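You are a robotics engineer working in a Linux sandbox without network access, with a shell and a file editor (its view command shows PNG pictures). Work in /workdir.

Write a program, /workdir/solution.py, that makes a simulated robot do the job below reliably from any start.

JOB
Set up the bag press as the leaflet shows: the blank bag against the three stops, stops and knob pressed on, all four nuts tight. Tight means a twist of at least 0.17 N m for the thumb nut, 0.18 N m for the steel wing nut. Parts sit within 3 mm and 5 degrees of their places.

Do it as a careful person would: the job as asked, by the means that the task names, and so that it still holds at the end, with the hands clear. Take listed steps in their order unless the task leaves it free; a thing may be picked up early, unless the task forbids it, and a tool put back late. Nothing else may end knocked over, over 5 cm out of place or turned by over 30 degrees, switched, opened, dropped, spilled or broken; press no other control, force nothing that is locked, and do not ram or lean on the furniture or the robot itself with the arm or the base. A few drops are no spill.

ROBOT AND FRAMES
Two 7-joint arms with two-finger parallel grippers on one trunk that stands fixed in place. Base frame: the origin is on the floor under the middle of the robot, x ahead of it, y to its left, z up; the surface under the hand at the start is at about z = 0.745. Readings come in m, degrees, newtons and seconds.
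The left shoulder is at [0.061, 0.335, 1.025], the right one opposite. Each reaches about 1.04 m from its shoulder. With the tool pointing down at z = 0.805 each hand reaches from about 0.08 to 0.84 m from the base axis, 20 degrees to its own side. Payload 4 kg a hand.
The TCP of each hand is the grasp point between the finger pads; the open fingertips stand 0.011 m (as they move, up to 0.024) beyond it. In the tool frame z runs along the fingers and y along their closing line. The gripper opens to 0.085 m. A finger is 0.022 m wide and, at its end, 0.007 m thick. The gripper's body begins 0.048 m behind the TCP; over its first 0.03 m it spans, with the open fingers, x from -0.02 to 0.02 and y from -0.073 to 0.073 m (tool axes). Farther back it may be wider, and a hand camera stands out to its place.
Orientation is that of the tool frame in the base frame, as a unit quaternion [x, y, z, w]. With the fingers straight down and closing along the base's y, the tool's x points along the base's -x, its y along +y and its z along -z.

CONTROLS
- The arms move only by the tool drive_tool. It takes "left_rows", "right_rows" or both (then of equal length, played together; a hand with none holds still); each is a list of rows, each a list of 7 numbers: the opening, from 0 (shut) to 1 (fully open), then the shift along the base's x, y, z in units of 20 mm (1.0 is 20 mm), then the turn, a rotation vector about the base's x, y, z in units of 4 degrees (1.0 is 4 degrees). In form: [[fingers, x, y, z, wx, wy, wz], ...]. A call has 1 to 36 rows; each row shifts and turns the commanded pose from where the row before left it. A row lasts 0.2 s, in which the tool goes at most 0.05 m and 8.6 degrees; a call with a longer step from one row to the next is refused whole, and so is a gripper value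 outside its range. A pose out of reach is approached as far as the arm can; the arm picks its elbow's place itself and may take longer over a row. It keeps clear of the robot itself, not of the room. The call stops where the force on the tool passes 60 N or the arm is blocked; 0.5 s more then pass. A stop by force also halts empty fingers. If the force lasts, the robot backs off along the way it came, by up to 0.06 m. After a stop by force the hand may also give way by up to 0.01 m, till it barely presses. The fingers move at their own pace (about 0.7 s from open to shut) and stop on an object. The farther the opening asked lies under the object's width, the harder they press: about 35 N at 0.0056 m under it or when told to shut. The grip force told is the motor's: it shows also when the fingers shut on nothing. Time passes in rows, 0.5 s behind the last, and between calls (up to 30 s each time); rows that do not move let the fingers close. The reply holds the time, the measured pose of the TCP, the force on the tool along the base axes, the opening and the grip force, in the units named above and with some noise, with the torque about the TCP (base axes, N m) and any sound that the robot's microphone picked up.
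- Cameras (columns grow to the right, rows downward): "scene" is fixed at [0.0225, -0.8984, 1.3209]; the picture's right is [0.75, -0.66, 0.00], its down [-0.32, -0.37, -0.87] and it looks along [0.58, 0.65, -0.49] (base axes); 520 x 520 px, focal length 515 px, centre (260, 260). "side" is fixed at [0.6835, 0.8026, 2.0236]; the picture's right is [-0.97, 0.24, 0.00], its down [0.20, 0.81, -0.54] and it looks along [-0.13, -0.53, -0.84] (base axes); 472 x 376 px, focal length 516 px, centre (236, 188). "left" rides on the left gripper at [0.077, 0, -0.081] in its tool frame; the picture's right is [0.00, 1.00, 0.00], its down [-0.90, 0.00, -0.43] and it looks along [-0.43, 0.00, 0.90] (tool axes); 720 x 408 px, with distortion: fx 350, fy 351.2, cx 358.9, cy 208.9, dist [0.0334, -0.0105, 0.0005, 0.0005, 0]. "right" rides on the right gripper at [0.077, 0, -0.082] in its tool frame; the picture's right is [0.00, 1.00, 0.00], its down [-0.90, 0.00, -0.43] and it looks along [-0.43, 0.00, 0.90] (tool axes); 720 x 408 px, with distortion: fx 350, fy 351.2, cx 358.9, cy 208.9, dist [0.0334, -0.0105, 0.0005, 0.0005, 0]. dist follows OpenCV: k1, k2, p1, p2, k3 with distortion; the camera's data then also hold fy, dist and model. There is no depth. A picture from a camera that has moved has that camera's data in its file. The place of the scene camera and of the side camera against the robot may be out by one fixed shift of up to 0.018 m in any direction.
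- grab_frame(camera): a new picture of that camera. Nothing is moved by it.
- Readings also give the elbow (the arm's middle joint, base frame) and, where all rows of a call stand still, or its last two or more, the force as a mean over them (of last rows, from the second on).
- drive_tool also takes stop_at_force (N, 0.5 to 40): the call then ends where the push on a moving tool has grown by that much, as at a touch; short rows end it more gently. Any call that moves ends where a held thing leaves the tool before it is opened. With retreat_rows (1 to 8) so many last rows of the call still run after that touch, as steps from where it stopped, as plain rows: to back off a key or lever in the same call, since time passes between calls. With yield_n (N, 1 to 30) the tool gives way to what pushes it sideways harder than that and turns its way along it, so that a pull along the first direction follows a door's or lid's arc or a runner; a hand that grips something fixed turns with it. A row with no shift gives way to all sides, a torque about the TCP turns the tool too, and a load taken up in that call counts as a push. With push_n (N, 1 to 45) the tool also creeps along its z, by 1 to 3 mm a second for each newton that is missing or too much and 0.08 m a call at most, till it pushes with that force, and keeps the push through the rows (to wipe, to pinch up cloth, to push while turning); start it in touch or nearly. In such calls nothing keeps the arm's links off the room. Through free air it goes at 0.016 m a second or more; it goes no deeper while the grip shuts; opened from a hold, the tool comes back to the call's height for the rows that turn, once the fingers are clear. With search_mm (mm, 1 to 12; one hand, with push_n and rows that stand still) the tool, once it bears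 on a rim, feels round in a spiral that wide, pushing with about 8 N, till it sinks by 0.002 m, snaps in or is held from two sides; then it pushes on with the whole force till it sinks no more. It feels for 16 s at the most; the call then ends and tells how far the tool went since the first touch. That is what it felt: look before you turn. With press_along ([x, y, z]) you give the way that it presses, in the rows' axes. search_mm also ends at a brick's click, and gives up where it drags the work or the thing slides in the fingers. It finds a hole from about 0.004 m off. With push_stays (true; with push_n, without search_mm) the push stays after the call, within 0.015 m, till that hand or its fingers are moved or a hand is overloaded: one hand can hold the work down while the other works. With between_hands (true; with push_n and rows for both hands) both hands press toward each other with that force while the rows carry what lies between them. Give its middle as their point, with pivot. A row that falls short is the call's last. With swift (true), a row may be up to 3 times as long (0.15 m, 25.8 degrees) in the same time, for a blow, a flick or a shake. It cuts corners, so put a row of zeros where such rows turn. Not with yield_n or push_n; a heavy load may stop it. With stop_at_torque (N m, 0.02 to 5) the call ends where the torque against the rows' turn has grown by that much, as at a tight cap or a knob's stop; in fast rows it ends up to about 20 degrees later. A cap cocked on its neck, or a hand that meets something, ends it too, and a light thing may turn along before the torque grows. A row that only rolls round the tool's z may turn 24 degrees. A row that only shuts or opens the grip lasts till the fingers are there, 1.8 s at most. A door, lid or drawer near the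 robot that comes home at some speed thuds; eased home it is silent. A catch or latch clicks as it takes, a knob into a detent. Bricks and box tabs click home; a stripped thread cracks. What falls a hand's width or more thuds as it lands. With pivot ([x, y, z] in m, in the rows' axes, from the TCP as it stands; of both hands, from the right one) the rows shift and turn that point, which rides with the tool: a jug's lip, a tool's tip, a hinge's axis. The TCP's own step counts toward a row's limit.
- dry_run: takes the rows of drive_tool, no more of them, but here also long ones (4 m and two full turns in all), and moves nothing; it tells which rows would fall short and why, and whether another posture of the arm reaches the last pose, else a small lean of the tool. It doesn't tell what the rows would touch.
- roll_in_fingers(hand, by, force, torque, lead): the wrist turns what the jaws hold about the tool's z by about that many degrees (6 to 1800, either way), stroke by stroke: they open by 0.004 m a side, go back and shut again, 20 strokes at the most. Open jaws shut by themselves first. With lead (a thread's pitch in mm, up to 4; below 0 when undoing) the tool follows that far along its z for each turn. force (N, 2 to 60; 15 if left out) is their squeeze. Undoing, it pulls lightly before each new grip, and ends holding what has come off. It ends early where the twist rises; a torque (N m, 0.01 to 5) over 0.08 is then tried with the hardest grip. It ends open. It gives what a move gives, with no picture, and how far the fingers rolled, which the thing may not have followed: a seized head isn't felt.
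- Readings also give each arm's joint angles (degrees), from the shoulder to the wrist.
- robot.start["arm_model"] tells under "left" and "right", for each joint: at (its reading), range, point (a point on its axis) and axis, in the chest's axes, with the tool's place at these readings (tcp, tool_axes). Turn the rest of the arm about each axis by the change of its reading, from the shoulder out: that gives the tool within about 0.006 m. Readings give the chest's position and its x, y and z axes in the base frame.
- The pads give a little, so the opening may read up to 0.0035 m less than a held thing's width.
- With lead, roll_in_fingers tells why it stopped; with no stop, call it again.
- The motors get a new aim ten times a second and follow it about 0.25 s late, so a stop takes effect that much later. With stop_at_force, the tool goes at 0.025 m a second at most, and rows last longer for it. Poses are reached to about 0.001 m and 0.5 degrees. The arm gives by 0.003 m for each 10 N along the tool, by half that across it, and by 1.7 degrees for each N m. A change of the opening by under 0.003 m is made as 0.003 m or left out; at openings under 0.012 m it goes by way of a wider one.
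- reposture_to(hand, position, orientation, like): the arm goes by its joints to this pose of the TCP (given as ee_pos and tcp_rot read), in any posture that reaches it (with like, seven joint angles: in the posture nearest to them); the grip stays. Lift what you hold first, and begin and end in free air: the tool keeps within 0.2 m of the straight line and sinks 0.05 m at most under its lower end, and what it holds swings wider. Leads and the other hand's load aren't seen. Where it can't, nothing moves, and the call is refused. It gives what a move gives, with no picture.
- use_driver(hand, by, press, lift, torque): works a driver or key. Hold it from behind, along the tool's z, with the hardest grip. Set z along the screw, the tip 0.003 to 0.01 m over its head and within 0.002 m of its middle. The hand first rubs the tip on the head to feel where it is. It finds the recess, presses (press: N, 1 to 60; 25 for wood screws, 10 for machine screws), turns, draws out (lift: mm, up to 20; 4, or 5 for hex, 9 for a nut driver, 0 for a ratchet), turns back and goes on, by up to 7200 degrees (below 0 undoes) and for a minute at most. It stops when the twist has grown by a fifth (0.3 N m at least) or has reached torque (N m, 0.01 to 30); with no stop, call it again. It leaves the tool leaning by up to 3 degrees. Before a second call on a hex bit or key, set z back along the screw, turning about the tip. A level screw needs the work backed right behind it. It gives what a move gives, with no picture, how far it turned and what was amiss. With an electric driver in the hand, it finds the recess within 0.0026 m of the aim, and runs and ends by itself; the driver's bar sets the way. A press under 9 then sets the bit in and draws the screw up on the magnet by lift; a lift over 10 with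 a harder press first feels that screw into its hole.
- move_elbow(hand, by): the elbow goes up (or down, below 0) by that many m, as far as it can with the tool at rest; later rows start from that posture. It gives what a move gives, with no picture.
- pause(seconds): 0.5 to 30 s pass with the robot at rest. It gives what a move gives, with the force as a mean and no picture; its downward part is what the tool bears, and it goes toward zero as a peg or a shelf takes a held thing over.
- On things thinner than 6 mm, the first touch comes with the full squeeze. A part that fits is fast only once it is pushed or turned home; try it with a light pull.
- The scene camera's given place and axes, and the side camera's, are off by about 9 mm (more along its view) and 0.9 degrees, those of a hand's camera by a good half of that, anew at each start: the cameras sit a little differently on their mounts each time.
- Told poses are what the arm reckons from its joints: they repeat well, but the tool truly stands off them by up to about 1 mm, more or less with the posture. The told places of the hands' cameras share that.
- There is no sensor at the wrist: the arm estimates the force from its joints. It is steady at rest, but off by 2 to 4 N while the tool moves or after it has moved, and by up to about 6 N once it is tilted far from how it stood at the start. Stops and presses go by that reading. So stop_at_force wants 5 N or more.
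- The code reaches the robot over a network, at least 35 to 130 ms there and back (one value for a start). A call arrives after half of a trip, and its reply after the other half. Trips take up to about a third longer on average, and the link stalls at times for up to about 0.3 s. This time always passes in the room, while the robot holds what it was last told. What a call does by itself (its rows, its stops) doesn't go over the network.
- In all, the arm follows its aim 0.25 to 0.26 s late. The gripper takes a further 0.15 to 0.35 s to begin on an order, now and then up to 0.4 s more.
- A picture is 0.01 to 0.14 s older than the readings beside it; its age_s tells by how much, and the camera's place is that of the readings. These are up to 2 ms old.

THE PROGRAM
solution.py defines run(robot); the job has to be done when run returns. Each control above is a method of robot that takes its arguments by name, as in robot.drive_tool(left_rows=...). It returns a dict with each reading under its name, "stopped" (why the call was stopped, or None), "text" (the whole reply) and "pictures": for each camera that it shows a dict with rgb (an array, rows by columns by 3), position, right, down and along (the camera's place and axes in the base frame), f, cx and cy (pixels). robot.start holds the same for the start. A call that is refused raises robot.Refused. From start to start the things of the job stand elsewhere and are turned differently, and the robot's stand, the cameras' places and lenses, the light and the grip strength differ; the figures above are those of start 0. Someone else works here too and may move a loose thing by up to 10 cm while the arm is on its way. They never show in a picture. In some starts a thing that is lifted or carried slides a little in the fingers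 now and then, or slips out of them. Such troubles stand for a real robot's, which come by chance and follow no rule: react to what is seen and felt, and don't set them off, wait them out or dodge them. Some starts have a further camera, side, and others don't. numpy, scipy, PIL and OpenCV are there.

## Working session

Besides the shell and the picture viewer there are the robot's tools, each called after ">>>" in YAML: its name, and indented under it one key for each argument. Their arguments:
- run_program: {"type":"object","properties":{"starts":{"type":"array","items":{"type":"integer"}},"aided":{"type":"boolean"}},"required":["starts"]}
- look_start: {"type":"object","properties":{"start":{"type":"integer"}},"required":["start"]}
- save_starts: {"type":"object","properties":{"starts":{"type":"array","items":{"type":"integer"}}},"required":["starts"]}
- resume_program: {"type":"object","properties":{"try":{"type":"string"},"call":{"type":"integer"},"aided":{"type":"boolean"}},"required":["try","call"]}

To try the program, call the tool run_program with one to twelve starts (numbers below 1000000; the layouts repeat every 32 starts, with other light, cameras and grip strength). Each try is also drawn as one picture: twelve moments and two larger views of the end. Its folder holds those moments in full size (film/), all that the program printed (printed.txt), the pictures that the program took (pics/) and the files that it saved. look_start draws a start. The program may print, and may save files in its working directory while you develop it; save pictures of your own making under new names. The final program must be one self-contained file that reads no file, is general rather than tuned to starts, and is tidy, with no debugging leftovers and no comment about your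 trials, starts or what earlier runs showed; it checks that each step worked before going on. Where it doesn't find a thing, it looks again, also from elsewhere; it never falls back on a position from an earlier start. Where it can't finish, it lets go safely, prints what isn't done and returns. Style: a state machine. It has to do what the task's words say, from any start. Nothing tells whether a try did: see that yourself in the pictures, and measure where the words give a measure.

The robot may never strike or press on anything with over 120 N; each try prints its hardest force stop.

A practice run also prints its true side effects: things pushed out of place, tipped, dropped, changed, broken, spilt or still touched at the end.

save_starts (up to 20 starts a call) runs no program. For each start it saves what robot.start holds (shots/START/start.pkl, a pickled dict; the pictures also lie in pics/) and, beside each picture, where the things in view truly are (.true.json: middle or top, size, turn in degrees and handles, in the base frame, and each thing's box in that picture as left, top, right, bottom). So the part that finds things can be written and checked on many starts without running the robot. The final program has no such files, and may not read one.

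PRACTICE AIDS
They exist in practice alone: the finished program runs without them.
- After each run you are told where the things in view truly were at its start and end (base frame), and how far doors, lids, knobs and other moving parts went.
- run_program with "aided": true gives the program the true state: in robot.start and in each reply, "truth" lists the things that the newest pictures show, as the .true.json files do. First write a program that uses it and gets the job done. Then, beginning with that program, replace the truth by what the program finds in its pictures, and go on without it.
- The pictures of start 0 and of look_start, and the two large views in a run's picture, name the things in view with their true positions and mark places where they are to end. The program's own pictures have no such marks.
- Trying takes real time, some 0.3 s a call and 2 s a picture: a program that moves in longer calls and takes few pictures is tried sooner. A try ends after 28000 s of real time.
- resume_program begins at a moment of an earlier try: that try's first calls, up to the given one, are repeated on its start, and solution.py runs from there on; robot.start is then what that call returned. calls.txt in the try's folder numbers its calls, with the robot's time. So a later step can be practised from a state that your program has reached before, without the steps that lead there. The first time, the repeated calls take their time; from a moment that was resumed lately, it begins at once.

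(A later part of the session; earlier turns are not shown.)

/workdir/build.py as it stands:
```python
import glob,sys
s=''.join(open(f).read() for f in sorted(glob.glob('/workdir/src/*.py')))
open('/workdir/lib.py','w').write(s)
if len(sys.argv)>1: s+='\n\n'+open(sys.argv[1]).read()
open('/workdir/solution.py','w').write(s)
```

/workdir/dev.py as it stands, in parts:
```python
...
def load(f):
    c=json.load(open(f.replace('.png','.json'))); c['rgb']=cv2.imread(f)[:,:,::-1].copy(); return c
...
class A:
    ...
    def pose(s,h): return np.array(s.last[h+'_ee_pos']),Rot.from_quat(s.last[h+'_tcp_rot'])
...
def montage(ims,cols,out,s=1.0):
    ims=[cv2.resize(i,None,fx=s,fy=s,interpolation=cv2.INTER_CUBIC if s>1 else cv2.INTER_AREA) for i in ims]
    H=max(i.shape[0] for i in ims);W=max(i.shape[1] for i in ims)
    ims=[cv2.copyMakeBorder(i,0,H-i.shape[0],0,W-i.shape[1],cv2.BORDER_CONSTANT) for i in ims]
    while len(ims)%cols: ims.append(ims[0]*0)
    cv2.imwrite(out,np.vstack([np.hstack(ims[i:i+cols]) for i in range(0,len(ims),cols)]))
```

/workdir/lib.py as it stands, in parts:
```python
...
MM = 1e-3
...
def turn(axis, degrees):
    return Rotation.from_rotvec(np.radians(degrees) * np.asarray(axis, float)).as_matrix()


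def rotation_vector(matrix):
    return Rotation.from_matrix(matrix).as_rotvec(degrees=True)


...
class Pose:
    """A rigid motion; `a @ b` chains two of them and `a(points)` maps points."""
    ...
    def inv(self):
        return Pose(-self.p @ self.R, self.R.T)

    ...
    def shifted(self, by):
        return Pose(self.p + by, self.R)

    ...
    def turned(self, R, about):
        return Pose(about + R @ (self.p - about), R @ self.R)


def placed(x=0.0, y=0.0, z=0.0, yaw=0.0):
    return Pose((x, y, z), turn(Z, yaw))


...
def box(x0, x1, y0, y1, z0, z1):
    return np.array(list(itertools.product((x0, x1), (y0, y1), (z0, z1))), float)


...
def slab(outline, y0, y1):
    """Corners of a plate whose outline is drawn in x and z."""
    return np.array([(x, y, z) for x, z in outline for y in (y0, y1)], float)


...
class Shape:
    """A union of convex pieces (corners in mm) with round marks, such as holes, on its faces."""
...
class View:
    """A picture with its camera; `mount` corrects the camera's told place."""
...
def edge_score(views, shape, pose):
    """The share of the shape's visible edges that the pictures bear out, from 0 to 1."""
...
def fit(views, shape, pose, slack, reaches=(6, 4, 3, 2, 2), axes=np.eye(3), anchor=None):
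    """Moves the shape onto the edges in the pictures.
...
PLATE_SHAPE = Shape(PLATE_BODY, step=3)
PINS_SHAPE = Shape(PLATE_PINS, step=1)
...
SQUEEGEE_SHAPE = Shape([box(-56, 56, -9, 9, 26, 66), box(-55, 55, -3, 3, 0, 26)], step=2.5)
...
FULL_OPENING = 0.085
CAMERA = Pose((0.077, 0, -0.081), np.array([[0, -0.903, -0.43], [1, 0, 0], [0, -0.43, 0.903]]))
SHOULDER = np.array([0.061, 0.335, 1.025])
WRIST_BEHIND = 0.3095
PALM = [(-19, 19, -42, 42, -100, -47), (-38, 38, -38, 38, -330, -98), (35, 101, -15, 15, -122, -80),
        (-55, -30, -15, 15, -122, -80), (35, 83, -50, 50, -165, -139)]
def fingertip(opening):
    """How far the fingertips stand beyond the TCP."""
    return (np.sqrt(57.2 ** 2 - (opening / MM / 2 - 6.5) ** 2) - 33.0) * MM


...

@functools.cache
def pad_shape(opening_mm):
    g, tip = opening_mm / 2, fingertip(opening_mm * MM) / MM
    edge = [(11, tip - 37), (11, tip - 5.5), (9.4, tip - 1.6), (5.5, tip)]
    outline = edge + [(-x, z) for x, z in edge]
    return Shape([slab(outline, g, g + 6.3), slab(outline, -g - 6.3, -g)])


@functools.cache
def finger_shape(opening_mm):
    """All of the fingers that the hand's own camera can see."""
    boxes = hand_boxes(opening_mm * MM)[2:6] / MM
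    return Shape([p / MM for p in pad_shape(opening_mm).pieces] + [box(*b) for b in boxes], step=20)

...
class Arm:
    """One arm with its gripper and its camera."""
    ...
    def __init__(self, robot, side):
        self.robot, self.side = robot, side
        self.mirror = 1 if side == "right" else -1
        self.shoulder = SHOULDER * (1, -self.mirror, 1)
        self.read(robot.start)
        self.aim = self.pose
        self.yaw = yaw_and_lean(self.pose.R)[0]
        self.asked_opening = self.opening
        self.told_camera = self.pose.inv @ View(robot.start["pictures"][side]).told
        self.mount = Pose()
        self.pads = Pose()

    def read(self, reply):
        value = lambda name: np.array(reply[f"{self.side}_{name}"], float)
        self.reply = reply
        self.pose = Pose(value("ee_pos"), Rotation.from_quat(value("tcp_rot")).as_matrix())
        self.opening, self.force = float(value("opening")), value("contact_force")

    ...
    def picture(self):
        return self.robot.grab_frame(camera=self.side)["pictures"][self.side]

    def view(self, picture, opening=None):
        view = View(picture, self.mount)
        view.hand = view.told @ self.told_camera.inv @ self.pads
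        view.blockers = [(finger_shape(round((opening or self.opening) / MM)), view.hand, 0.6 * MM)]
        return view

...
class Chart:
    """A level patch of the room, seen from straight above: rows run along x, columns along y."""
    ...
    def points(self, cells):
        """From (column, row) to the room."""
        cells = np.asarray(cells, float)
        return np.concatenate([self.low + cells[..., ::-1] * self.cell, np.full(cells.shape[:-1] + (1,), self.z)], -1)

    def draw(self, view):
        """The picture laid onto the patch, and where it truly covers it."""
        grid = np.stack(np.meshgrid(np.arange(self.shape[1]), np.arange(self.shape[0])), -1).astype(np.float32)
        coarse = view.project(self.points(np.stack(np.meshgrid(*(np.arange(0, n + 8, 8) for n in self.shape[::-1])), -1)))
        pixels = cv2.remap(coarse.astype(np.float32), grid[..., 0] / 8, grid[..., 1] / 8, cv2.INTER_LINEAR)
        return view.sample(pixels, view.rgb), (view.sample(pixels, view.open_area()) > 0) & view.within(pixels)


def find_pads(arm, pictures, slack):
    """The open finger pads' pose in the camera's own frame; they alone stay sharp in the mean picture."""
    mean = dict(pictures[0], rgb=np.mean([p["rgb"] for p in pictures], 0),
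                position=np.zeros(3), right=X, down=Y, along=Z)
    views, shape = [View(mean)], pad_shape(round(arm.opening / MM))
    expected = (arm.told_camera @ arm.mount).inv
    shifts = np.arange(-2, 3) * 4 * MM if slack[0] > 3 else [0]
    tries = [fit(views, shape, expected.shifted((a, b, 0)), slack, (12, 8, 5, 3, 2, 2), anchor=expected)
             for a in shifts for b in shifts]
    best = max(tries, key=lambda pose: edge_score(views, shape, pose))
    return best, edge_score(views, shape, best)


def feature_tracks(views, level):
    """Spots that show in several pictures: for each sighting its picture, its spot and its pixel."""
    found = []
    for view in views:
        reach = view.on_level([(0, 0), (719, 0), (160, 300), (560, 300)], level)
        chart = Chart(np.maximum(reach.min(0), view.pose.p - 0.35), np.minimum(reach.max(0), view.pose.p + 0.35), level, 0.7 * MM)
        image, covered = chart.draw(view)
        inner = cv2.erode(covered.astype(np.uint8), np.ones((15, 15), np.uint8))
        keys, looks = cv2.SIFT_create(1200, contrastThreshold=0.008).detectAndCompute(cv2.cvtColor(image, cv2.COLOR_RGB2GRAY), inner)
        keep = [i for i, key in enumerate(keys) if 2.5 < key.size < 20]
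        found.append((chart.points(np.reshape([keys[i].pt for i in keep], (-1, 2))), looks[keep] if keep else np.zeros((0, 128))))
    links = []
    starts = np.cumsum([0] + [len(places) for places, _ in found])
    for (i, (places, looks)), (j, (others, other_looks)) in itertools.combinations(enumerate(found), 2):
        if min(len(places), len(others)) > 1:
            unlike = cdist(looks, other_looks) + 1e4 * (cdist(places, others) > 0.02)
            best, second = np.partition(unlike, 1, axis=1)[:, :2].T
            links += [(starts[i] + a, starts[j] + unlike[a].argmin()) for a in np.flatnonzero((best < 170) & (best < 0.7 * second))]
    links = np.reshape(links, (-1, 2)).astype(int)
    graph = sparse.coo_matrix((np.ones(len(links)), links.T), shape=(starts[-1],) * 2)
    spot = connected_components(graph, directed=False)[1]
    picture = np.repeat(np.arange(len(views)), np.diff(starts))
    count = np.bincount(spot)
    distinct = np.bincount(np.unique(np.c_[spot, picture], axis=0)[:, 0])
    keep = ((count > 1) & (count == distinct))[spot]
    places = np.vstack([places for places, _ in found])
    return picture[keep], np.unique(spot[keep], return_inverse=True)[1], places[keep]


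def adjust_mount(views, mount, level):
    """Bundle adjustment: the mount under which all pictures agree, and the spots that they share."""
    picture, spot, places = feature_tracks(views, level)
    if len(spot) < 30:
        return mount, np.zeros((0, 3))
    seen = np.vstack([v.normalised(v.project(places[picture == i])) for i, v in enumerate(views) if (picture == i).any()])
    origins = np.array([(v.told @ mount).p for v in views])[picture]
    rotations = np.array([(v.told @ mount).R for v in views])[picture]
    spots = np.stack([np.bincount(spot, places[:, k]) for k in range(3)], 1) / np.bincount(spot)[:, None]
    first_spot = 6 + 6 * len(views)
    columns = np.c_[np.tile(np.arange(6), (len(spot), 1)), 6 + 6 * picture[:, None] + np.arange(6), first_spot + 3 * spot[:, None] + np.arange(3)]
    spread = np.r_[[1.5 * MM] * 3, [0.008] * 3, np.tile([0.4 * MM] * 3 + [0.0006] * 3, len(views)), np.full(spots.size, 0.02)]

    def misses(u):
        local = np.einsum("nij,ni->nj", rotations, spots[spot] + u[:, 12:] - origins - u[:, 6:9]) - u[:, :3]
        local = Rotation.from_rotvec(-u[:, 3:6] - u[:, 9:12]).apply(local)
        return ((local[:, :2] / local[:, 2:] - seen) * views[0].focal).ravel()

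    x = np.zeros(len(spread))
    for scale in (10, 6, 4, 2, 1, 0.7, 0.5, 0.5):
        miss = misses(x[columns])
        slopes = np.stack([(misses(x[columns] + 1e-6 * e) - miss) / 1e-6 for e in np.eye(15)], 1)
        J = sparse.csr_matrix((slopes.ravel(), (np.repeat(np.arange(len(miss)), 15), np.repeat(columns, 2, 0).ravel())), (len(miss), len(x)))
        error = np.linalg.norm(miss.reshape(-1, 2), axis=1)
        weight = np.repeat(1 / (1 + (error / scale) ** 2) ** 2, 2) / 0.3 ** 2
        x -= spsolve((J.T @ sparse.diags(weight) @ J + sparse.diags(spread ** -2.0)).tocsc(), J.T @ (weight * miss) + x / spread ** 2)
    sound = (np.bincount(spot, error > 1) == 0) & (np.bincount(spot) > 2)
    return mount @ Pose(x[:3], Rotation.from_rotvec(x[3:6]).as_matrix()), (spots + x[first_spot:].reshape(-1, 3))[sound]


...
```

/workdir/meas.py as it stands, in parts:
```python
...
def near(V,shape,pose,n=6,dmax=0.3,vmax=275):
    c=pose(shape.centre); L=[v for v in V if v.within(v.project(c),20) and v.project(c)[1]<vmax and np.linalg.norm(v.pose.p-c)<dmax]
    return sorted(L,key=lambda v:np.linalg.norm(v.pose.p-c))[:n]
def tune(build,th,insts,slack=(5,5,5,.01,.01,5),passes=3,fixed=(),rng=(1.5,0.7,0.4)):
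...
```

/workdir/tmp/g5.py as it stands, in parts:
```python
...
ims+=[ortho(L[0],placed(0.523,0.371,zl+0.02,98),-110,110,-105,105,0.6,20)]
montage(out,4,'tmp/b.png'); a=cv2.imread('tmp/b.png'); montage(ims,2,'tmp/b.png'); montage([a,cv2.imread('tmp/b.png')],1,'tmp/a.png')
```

View /workdir/tmp/a.png

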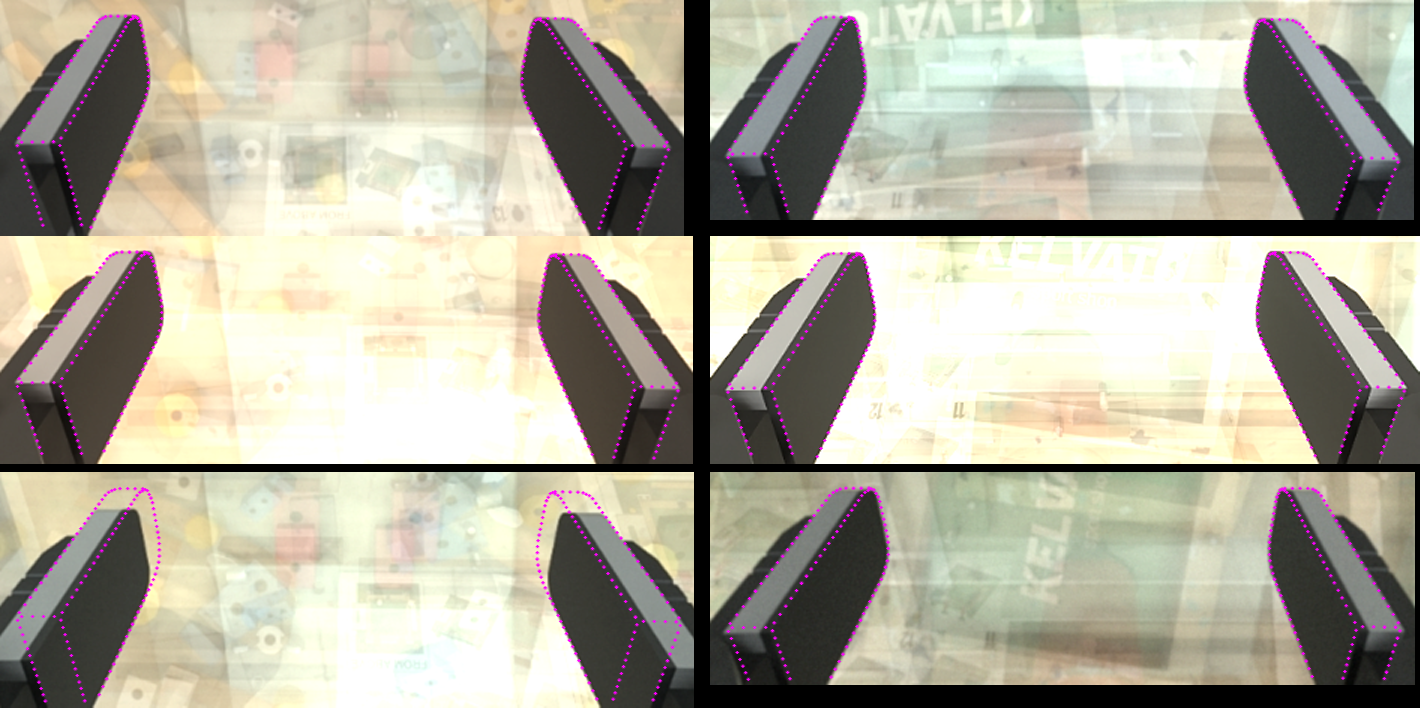

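```bash
cd /workdir && cat > tmp/pad.py <<'E'
import pickle,sys,time,glob,numpy as np
from lib import *
from meas import draw,montage,tune
class Rb: pass
I=[]
for run in ['32','39','55','57','62']:
  d=pickle.load(open(f'runs/009_start{run}/survey.pkl','rb'))
  rb=Rb(); rb.start=d['start']
  for h in ('right','left'):
    a=Arm(rb,h); pics=[p for p,_,_ in d[h]]
    pads,score=find_pads(a,pics,(6,6,6,.3,.3,.5))
    mean = dict(pics[0], rgb=np.mean([p["rgb"] for p in pics], 0).astype(np.uint8),position=np.zeros(3), right=X, down=Y, along=Z)
    if score>0.6: I.append(([View(mean)],pads))
def build(g,t,w,L,r,tip,rub):
    def o(w,L): 
        e=[(w,tip-L)]+[(w-r+r*np.cos(a),tip-r+r*np.sin(a)) for a in np.radians([0,22.5,45,67.5,90])]
        return e+[(-x,z) for x,z in e]
    return Shape([slab(o(w,L),s*(g+rub),s*(g+t)) for s in (1,-1)]+[slab(o(w-0.3,L-0.3),s*g,s*(g+rub)) for s in (1,-1)])
sh,I=tune(build,dict(g=42.6,t=6.5,w=11,L=37,r=5.5,tip=11.4,rub=1.0),I,(3,3,3,.3,.3,.5),passes=3,fixed=('g','tip'),rng=(1,.5,.3))
v,p=I[0][0][0],I[0][1]
im=draw(v,sh,p,4,gain=2); im2=cv2.resize(cv2.convertScaleAbs(v.rgb[270:,100:300,::-1],alpha=2.5),None,fx=4,fy=4,interpolation=cv2.INTER_CUBIC)
montage([im[:,:700],im2],2,'tmp/a.png')
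E
./py tmp/pad.py
```

```text
{'g': 42.6, 't': 6.0, 'w': 11.0, 'L': 37.0, 'r': 4.75, 'tip': 11.4, 'rub': 1.18}
   1 [0.0031 0.0295 0.1071] -89.65 25.77 0.624
   1 [0.0031 0.0325 0.1049] -89.85 25.76 0.619
   1 [-0.0011  0.0309  0.1059] -89.86 25.59 0.63
   1 [-0.      0.0305  0.1041] -90.09 25.74 0.633
   1 [0.0027 0.0382 0.1071] -90.37 25.68 0.629
   1 [0.0023 0.0348 0.1107] -90.64 25.71 0.622
   1 [-0.0043  0.033   0.1091] -90.64 25.37 0.647
   1 [0.0006 0.0342 0.11  ] -89.64 25.39 0.628
```

View /workdir/tmp/a.png

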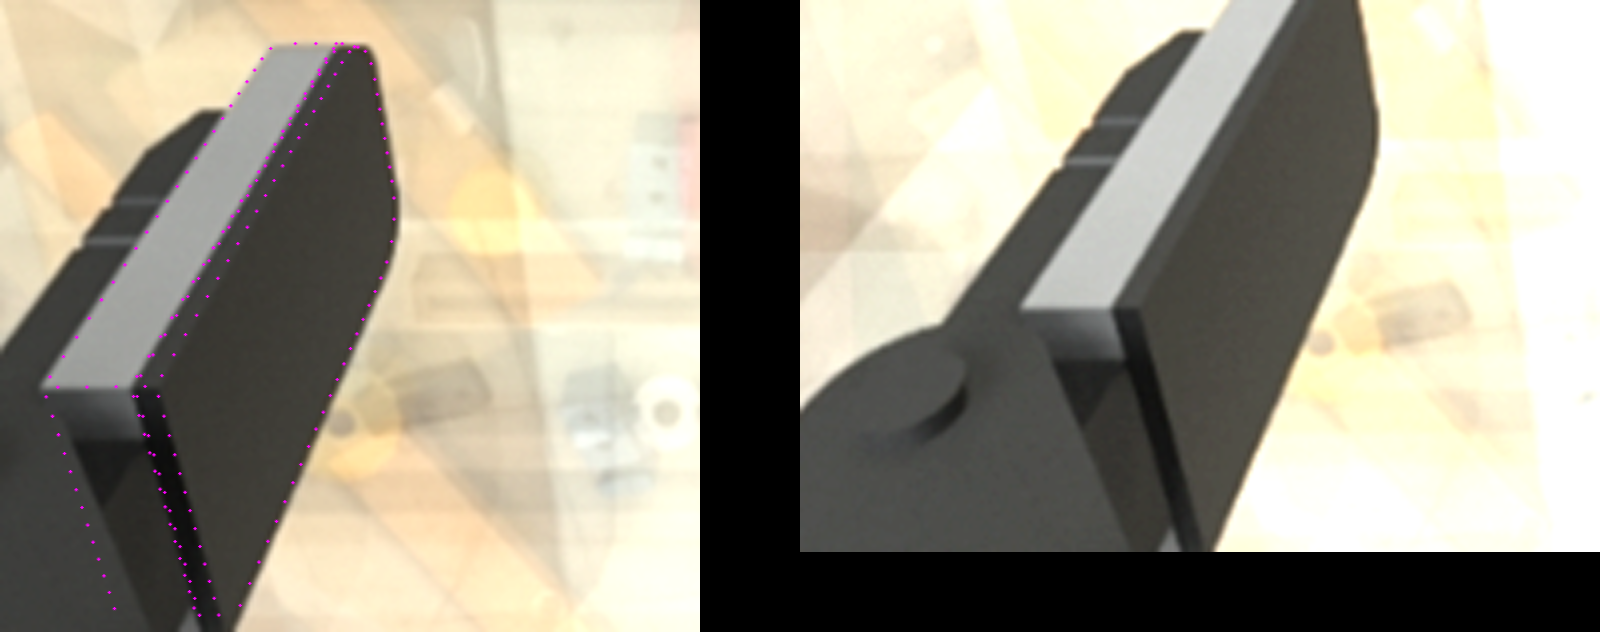

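```bash
cd /workdir && python3 - <<'E'
import re
s=open('src/b_shapes.py').read()
a=s.index('@functools.cache\ndef pad_shape'); b=s.index('@functools.cache\ndef finger_shape')
s=s[:a]+'''@functools.cache
def pad_shape(opening_mm):
    """Both finger pads: a carrier with a slightly smaller layer of rubber on it."""
    g, tip = opening_mm / 2, fingertip(opening_mm * MM) / MM
    pieces = []
    for width, inner, outer in ((11, 1.2, 6), (10.7, 0, 1.2)):
        edge = [(width - 4.75 + 4.75 * np.cos(a), tip - 4.75 + 4.75 * np.sin(a)) for a in np.linspace(0, np.pi / 2, 5)]
        edge.append((width, tip - 26 - width))
        pieces += [slab(edge + [(-x, z) for x, z in edge], side * (g + inner), side * (g + outer)) for side in (1, -1)]
    return Shape(pieces)


'''+s[b:]
s=s.replace('''CAMERA = Pose((0.077, 0, -0.081), np.array([[0, -0.903, -0.43], [1, 0, 0], [0, -0.43, 0.903]]))
SHOULDER = np.array([0.061, 0.335, 1.025])
WRIST_BEHIND = 0.3095
''','''CAMERA_PLACE = np.array([0.077, 0, -0.081])
SHOULDER = np.array([0.061, 0.335, 1.025])
UPPER_ARM, FOREARM, WRIST_BEHIND = 0.42, 0.3143, 0.3095
''')
open('src/b_shapes.py','w').write(s)

s=open('src/d_calib.py').read()
a=s.index('def find_pads'); b=s.index('def feature_tracks')
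s=s[:a]+'''def mount_by_pads(arm, pictures, shifts):
    """The camera's mount as the open finger pads tell it; they alone stay sharp in the mean picture."""
    mean = dict(pictures[0], rgb=np.mean([p["rgb"] for p in pictures], 0),
                position=np.zeros(3), right=X, down=Y, along=Z)
    views, shape = [View(mean)], pad_shape(round(arm.opening / MM, 1))
    expected = (arm.told_camera @ arm.mount).inv
    tries = [fit(views, shape, expected.shifted(np.array(shift) * MM), (6, 6, 6, 0.01, 0.01, 0.01), (12, 8, 5, 3, 2, 2))
             for shift in itertools.product(shifts, repeat=3)]
    pads = max(tries, key=lambda pose: edge_score(views, shape, pose))
    return arm.told_camera.inv @ pads.inv, edge_score(views, shape, pads)


'''+s[b:]
s=s.replace('''def adjust_mount(views, mount, level):
    """Bundle adjustment: the mount under which all pictures agree, and the spots that they share."""''','''def adjust_mount(views, mount, pivot, level):
    """Bundle adjustment: turns the mount about the pivot (camera's frame) till all pictures agree."""''')
s=s.replace("return mount, np.zeros((0, 3))","return mount")
s=s.replace("[1.5 * MM] * 3, [0.008] * 3","[0.3 * MM] * 3, [0.007] * 3")
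s=s.replace("""- u[:, :3]
        local = Rotation.from_rotvec(-u[:, 3:6] - u[:, 9:12]).apply(local)""","""- u[:, :3]
        local = Rotation.from_rotvec(-u[:, 3:6]).apply(Rotation.from_rotvec(-u[:, 9:12]).apply(local) - pivot) + pivot""")
a=s.index('    sound = ')
s=s[:a]+'''    return mount @ Pose().turned(Rotation.from_rotvec(x[3:6]).as_matrix(), pivot)


def calibrate(arm, pictures, level):
    """Finds where the camera truly sits on the hand; tells whether the pads were made out."""
    arm.mount, _ = mount_by_pads(arm, pictures, (-7.5, -2.5, 2.5, 7.5))
    pivot = (arm.told_camera @ arm.mount).inv(np.zeros(3))
    arm.mount = adjust_mount([arm.view(p) for p in pictures], arm.mount, pivot, level)
    arm.mount, score = mount_by_pads(arm, pictures, [0])
    return score
'''
open('src/d_calib.py','w').write(s)

s=open('src/c_arm.py').read()
s=s.replace("        self.pads = Pose()\n","").replace(" @ self.pads","")
open('src/c_arm.py','w').write(s)
E
python3 build.py; cat > tmp/cal.py <<'E'
import pickle,sys,time,glob,numpy as np
from lib import *
from meas import draw,montage
class Rb: pass
ims=[]
for run in sorted(glob.glob('runs/009*')):
  d=pickle.load(open(run+'/survey.pkl','rb'))
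  rb=Rb(); rb.start=d['start']
  for h in ('right','left'):
    if d[h+'_touch'][0][2]>0.85: continue
    a=Arm(rb,h); t=time.time()
    pics=[p for p,_,_ in d[h]]
    score=calibrate(a,pics,0.754); t=time.time()-t
    V=[a.view(p) for p in pics]
    P=placed(*d['plate'],0.772,-90)
    P=fit(V,PLATE_SHAPE,P,(9,9,9,.01,.01,3),(12,8,5,3,2,2))
    P1=fit(V[-1:],PLATE_SHAPE,P,(2,2,2,.01,.01,1),(3,2,2))
    P2=fit(V[-1:],PINS_SHAPE,P1,(2,2,.01,.01,.01,1),(2,2))
    tc=a.told_camera.R
    print(run[-2:],h[0],round(score,2),'BA',np.round(tc@a.mount.p/MM,1),np.round(rotation_vector(a.mount.R),2),'plate',np.round((P.p-(*d['plate'],d[h+'_touch'][0][2]-.024))/MM,1),round(P.yaw+90,2),round(edge_score(V,PLATE_SHAPE,P),2),np.round((P1.p-P.p)/MM,1),np.round((P2.p-P1.p)[:2]/MM,1),round(t,1))
E
./py tmp/cal.py
```

```text
32 r 0.63 BA [-3.3 -2.8 -2.8] [-0.2  -0.04 -0.17] plate [ 2.3  0.2 -1. ] -0.04 0.66 [ 0.4 -0.4  0.9] [-0.9  0.4] 1.8
32 l 0.63 BA [-2.5 -1.5  1.7] [-0.26 -0.41 -0.13] plate [ 1.9  2.3 -0.9] 0.16 0.68 [-0.1 -1.1 -0. ] [-1.  -0.7] 1.9
39 r 0.63 BA [-4.3  2.2 -1.6] [ 0.23 -0.6  -0.19] plate [ 0.9 -1.8  0.4] -0.03 0.67 [-0.6  1.  -1.1] [-1.   0.6] 1.9
39 l 0.64 BA [-4.8 -1.   1.1] [-0.06  0.09  0.19] plate [1.1 0.8 0. ] 0.05 0.68 [-1.2  0.8 -2.1] [-0.2  0.7] 1.6
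42 r 0.59 BA [-5.9  1.3  4.7] [ 0.42 -0.45 -0.5 ] plate [ 0.2 -1.3 -1.5] -0.09 0.61 [-0.2 -0.2 -0.5] [-0.1 -0.4] 2.1
42 l 0.61 BA [-3.1  5.2  1.5] [ 0.5   0.39 -0.17] plate [ 0.5  1.8 -0.3] 0.09 0.67 [-0.4 -0.  -0.5] [-0.6 -0.7] 1.7
46 r 0.61 BA [-5.5  3.1  2.1] [-0.19  0.56  0.05] plate [ 0.3 -1.3 -0.8] 0.08 0.7 [-0.2  0.4 -0.3] [-0.8  0.5] 1.7
46 l 0.62 BA [-6.2 -2.3  6.2] [ 0.53  0.32 -0.42] plate [-1.   1.7 -0.5] 0.01 0.7 [-0.8  0.3 -1.2] [-0.2 -0.8] 1.6
47 r 0.6 BA [-3.9 -6.8  5.6] [ 0.28  0.18 -0.34] plate [ 1.   2.2 -1.1] 0.19 0.69 [0.  0.3 0. ] [-0.2 -0.5] 2.0
47 l 0.61 BA [-4.2  3.4  7.1] [ 0.15 -0.1   0.17] plate [ 2.6  1.1 -1.4] 0.05 0.77 [ 0.4 -0.9  0.8] [-0.9 -0.7] 1.8
51 r 0.59 BA [-1.2 -1.   6.4] [ 0.18  0.34 -0.36] plate [ 0.2 -1.9 -1.5] 0.07 0.62 [-0.1  0.3 -0.1] [-0.5 -0.2] 2.3
51 l 0.58 BA [-10.    5.2   4.6] [0.48 0.02 0.23] plate [0.3 0.7 0.1] -0.04 0.56 [-0.8  0.1 -1. ] [-0.9 -0.4] 1.7
53 l 0.41 BA [  3.4  -2.7 -12.9] [0.45 0.32 0.7 ] plate [3.7 2.4 1.7] 0.12 0.47 [-1.8  0.8 -2.9] [-0.5  0.6] 2.0
55 r 0.62 BA [ 3.2 -2.   0.7] [ 0.   -0.13  0.34] plate [ 1.4 -1.7 -0.4] -0.07 0.64 [-0.7  1.3 -1.2] [-0.5 -0.2] 2.0
55 l 0.62 BA [ 2.  -2.  -3.4] [ 0.08 -0.48  0.45] plate [ 2.2  1.3 -1.2] 0.31 0.61 [-0.2  0.7 -0.4] [-0.5  0.5] 1.9
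57 r 0.61 BA [-1.9  2.1 -4.6] [-0.27  0.05 -0.01] plate [ 1.2 -0.2 -1.8] 0.03 0.69 [0.2 0.9 0.4] [-0.2 -0.6] 2.0
57 l 0.64 BA [-0.9  5.5 -2.8] [0.24 0.08 0.57] plate [ 0.   0.4 -0.5] 0.02 0.62 [-0.5 -0.4 -0.7] [-0.5 -0.8] 2.1
59 l 0.63 BA [1.2 2.8 0.4] [-0.16 -0.32 -0.44] plate [ 1.5 -0.2 -1.4] -0.06 0.72 [-0.1 -0.2 -0.1] [-0.4 -0.7] 2.1
62 l 0.62 BA [ 1.9 -2.  -3. ] [-0.02  0.11 -0.42] plate [ 0.8  1.2 -1.9] 0.1 0.59 [0.6 1.9 1.3] [-0.7 -0.5] 2.2
63 r 0.6 BA [-2.5  0.7 -6.2] [-0.41  0.17 -0.43] plate [ 1.1  0.6 -1.6] 0.09 0.6 [0.4 0.7 1.1] [-0.6  0.5] 2.4
63 l 0.61 BA [ 1.6  4.8 -6.2] [ 0.06  0.02 -0.18] plate [ 2.   0.  -0.7] 0.07 0.71 [ 0.2 -0.   0.2] [-0.5 -0.5] 1.9
```

```bash
cd /workdir && python3 - <<'E'
s=open('src/d_calib.py').read()
a=s.index('def calibrate')
s=s[:a]+'''def calibrate(arm, pictures, level):
    """Finds where the camera truly sits on the hand; tells whether the pads were made out."""
    for shifts in ((-9, -3, 3, 9), (-4, 0, 4), (-5, 0, 5)):
        arm.mount, score = mount_by_pads(arm, pictures, shifts)
        if score > 0.55:
            break
    pivot = (arm.told_camera @ arm.mount).inv(np.zeros(3))
    arm.mount = adjust_mount([arm.view(p) for p in pictures], arm.mount, pivot, level)
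    arm.mount, score = mount_by_pads(arm, pictures, [0])
    return score > 0.4
'''
open('src/d_calib.py','w').write(s)
E
python3 build.py; cat > sv.py <<'E'
import pickle,os,glob,numpy as np
from lib import *
class Rb: pass
RUNS=sorted(glob.glob('/workdir/runs/00[89]_*'))
def survey(run):
    d=pickle.load(open(run+'/survey.pkl','rb')); rb=Rb(); rb.start=d['start']
    f=run+'/mounts.pkl'; M=pickle.load(open(f,'rb')) if os.path.exists(f) else {}
    V={}
    for h in ('right','left'):
        a=Arm(rb,h); pics=[p for p,_,_ in d[h]]
        if h not in M:
            ok=calibrate(a,pics,0.754); M[h]=(a.mount.p,a.mount.R); pickle.dump(M,open(f,'wb'))
            if not ok: print('calib poor',run,h)
        a.mount=Pose(*M[h]); V[h]=[a.view(p) for p in pics]
    T=d['start']['truth']; T=T['things'] if isinstance(T,dict) else T
    bag=[t for t in T if 'bag' in t['name']][0]
    return V,T,placed(bag['centre'][0]-.159,bag['centre'][1]-.32,.772,-90),d
E
cat > tmp/t.py <<'E'
from sv import *
from dev import montage
ims=[]
for run in RUNS:
    V,T,P,d=survey(run)
    c=Chart(P.p+(-.26,-.62,0),P.p+(.04,-.12,0),.758,.0009)
    acc=np.zeros(c.shape+(3,),np.uint8); best=np.full(c.shape,9.)
    g=c.points(np.stack(np.meshgrid(np.arange(c.shape[1]),np.arange(c.shape[0])),-1))
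    for v in V['right']:
        im,cov=c.draw(v); dist=np.linalg.norm(g-v.pose.p,axis=2); m=cov&(dist<best); acc[m]=im[m]; best[m]=dist[m]
    acc=acc[::-1,::-1,::-1].copy(); cv2.putText(acc,run[-2:],(3,20),0,.7,(255,0,0),2); ims.append(acc)
montage(ims,3,'tmp/a.png')
E
./py tmp/t.py
```

```text
(no output)
```

View /workdir/tmp/a.png

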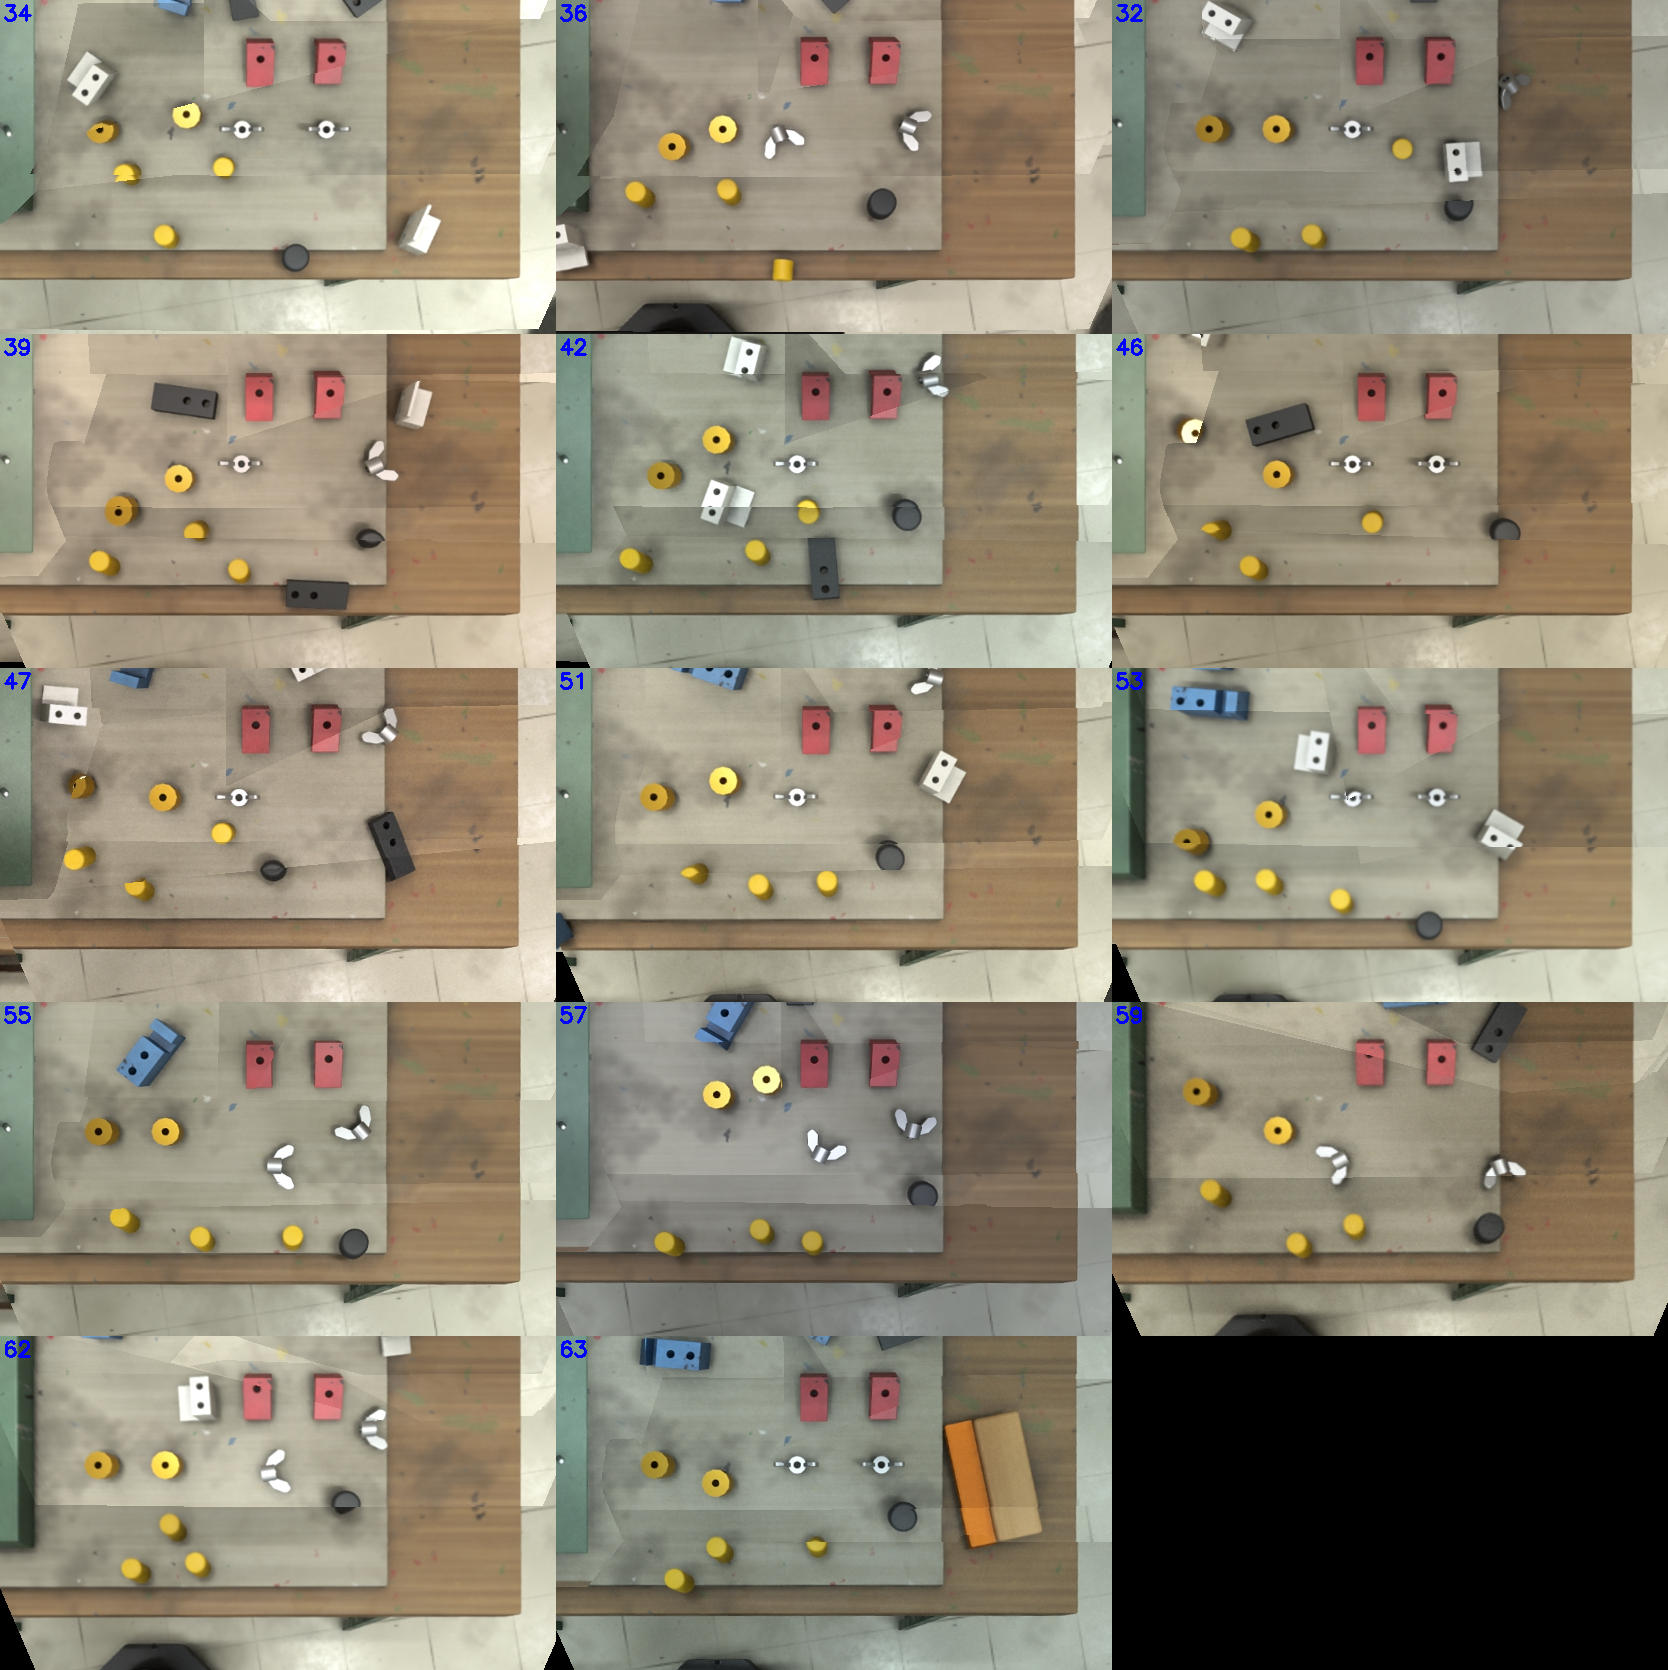

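```bash
cd /workdir
cat > tmp/t.py <<'E'
from sv import *
from dev import montage
import cv2
L=[]
for s in range(32):
    for h in ('left','right'):
        im=cv2.imread(f'shots/{s}/pics/000_{h}.png'); L.append((np.median(im[:260]),s,h,im))
L.sort(key=lambda t:t[0]); print([(int(a),s,h[0]) for a,s,h,_ in L])
ims=[t[3] for t in L[:2]+L[-2:]]
V,T,P,d=survey('runs/009_start63')
c=Chart(P.p+(-.26,-.66,0),P.p+(.42,.66,0),.754,.0009)
acc=np.zeros(c.shape+(3,),np.uint8); best=np.full(c.shape,9.)
g=c.points(np.stack(np.meshgrid(np.arange(c.shape[1]),np.arange(c.shape[0])),-1))
for v in V['right']+V['left']:
    im,cov=c.draw(v); dist=np.linalg.norm(g-v.pose.p,axis=2); m=cov&(dist<best); acc[m]=im[m]; best[m]=dist[m]
acc=acc[::-1,::-1,::-1].copy()
for x in range(-600,700,100):
    u=int(acc.shape[1]-1-(-x+660)/.9); cv2.putText(acc,str(x),(u,12),0,.4,(0,0,255)); acc[::6,u]=(0,0,255)
for y in range(-200,420,100):
    u=int(acc.shape[0]-1-(y+260)/.9); cv2.putText(acc,str(y),(0,u),0,.4,(0,0,255)); acc[u,::6]=(0,0,255)
montage(ims,4,'tmp/b.png',acc.shape[1]/2880); b=cv2.imread('tmp/b.png'); b=cv2.resize(b,(acc.shape[1],b.shape[0]))
cv2.imwrite('tmp/a.png',np.vstack([acc,b]))
E
./py tmp/t.py
```

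```text
[(108, 11, 'l'), (112, 4, 'l'), (115, 29, 'l'), (116, 15, 'r'), (116, 19, 'r'), (117, 25, 'l'), (118, 27, 'r'), (119, 4, 'r'), (119, 26, 'r'), (120, 29, 'r'), (122, 21, 'l'), (122, 21, 'r'), (123, 19, 'l'), (123, 28, 'l'), (125, 5, 'r'), (125, 17, 'l'), (127, 8, 'r'), (128, 6, 'l'), (128, 13, 'r'), (129, 26, 'l'), (130, 5, 'l'), (130, 12, 'r'), (131, 0, 'r'), (131, 18, 'r'), (132, 8, 'l'), (132, 17, 'r'), (132, 24, 'r'), (133, 14, 'l'), (133, 27, 'l'), (134, 9, 'r'), (134, 13, 'l'), (136, 9, 'l'), (136, 15, 'l'), (137, 28, 'r'), (138, 20, 'l'), (139, 22, 'r'), (140, 7, 'l'), (140, 30, 'l'), (140, 31, 'r'), (141, 23, 'l'), (143, 0, 'l'), (143, 10, 'l'), (144, 3, 'l'), (144, 14, 'r'), (144, 18, 'l'), (144, 30, 'r'), (145, 23, 'r'), (145, 25, 'r'), (146, 11, 'r'), (147, 2, 'r'), (147, 20, 'r'), (148, 31, 'l'), (149, 3, 'r'), (149, 7, 'r'), (154, 22, 'l'), (156, 16, 'l'), (157, 1, 'r'), (160, 16, 'r'), (160, 24, 'l'), (161, 6, 'r'), (163, 1, 'l'), (169, 12, 'l'), (173, 10, 'r'), (228, 2, 'l')]
```

View /workdir/tmp/a.png

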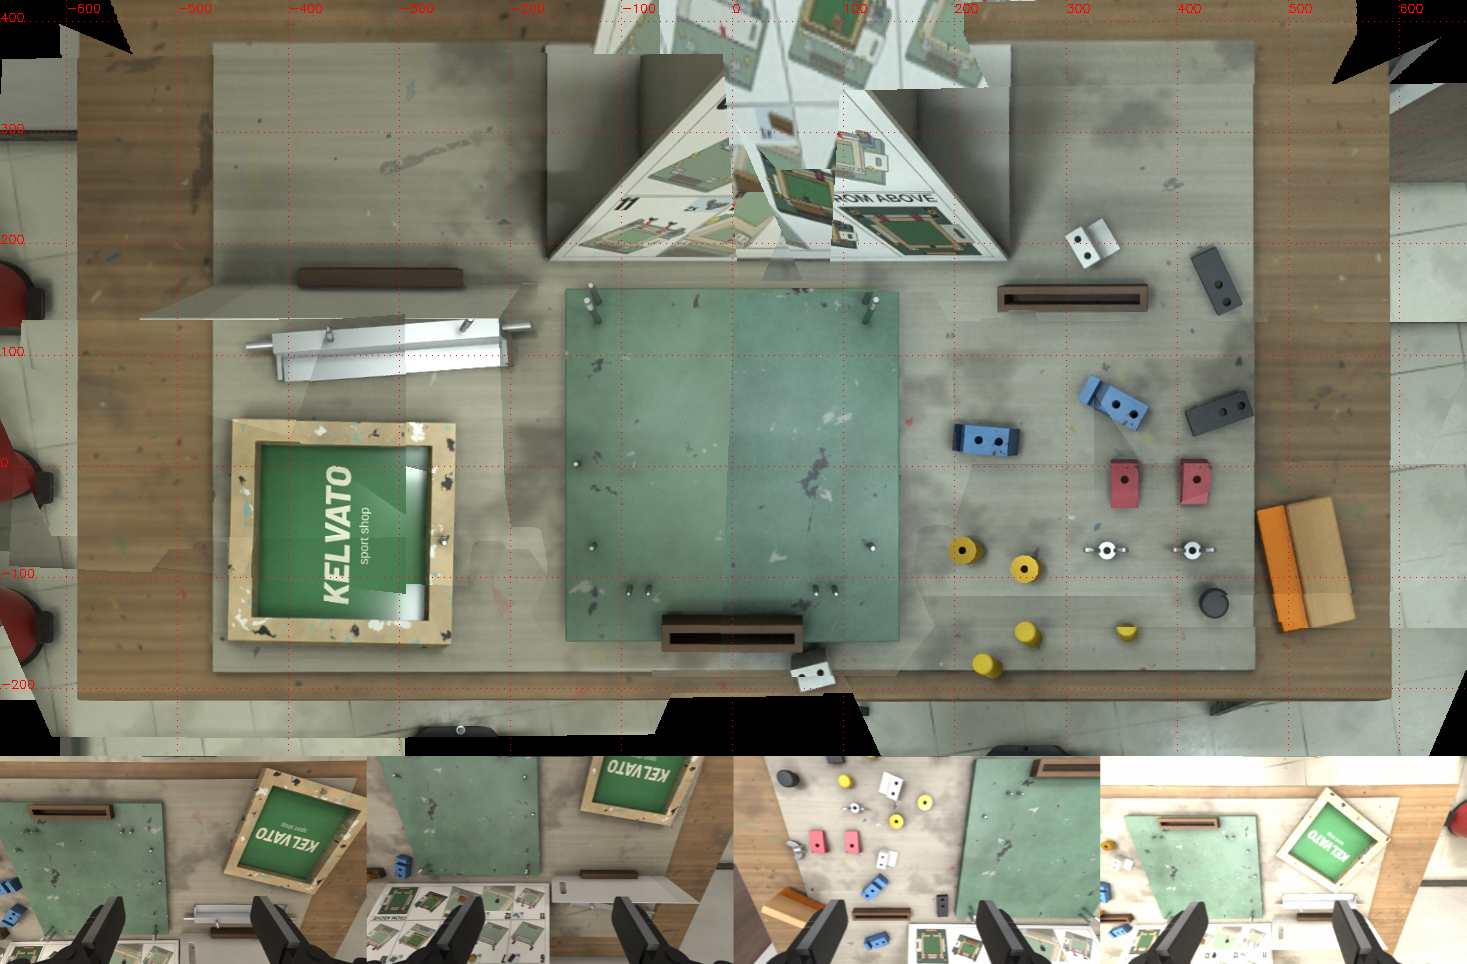

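```bash
cd /workdir && cat > tmp/t.py <<'E'
from sv import *
from meas import tune,draw,near,montage
S={r[-2:]:survey(r) for r in RUNS if r[-2:] in ('32','39','46','47','51','57','63','42')}
def tp(T,name,shape_c):
    t=[t for t in T if name in t['name']][0]; return t
ims=[]
# squeegee
def sq(L,t,h,bl,bt,hb,c):
    return Shape([np.array([(x,sy*y,z) for x in (-L,L) for sy in (1,-1) for y,z in ((t,hb),(t,h-c),(t-c,h))]),box(-bl,bl,-bt,bt,0,hb)],step=2.5)
I=[]
for k,(V,T,P,d) in S.items():
    t=tp(T,'squeegee',0); print(k,t['centre'],t['yaw'],t['tilt'],t['foot_top_z'])
    if t['tilt']<5: p=placed(*t['centre'][:2],t['centre'][2]-.033,t['yaw']); I.append((near(V['right'],SQUEEGEE_SHAPE,p,5,.4),p))
V,T,P,d=S['63']; t=tp(T,'squeegee',0)
R=turn(Z,t['yaw'])@turn(X,-90); 
for R in (turn(Z,t['yaw'])@turn(X,-90),turn(Z,t['yaw'])@turn(X,90)):
    p=Pose(np.array(t['centre'])-R@(0,0,.033),R); vv=near(V['right'],SQUEEGEE_SHAPE,p,5,.4); p=fit(vv,SQUEEGEE_SHAPE,p,(4,4,4,3,3,3)); print(edge_score(vv,SQUEEGEE_SHAPE,p)); I.append((vv,p))
I.pop(-1 if edge_score(*I[-1][:1],SQUEEGEE_SHAPE,I[-1][1])<edge_score(*I[-2][:1],SQUEEGEE_SHAPE,I[-2][1]) else -2)
sh,I=tune(sq,dict(L=56,t=9,h=66,bl=55,bt=3,hb=26,c=1.5),I,(4,4,3,2,2,3),passes=3,rng=(2.5,1.2,.6))
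for V,p in (I[0],I[2],I[-1]): ims+=[draw(v,sh,p,400) for v in V[:4]]
montage(ims,4,'tmp/a.png')
E
./py tmp/t.py
```

```text
32 [0.729, -0.536, 0.759] -147.0 90 [0.745, 0.772]
39 [0.697, -0.29, 0.789] -90.0 0 [0.756, 0.822]
42 [0.665, -0.443, 0.787] 58.0 0 [0.754, 0.82]
46 [0.797, -0.24, 0.789] -90.0 0 [0.756, 0.822]
47 [0.833, -0.444, 0.787] -72.0 0 [0.754, 0.82]
51 [0.663, -0.418, 0.787] 67.0 0 [0.754, 0.82]
57 [0.822, -0.281, 0.787] 172.0 0 [0.754, 0.82]
63 [0.405, -0.545, 0.754] -168.0 90 [0.745, 0.763]
0.4482491923955942
0.47631955555260447
{'L': 54.42, 't': 8.85, 'h': 65.85, 'bl': 55.0, 'bt': 2.85, 'hb': 28.2, 'c': 0.85}
   3 [ 0.6973 -0.2915  0.7561] -89.72 1.71 0.449
   3 [ 0.6656 -0.4431  0.7549] 57.8 1.96 0.501
   3 [ 0.7972 -0.2412  0.7544] -89.95 1.54 0.534
   3 [ 0.8346 -0.4407  0.7516] -72.08 1.06 0.595
   4 [ 0.6636 -0.4185  0.7535] 66.83 1.01 0.433
   1 [ 0.8243 -0.281   0.7492] 171.34 2.98 0.635
   4 [ 0.4131 -0.5749  0.76  ] -169.45 97.07 0.471
```

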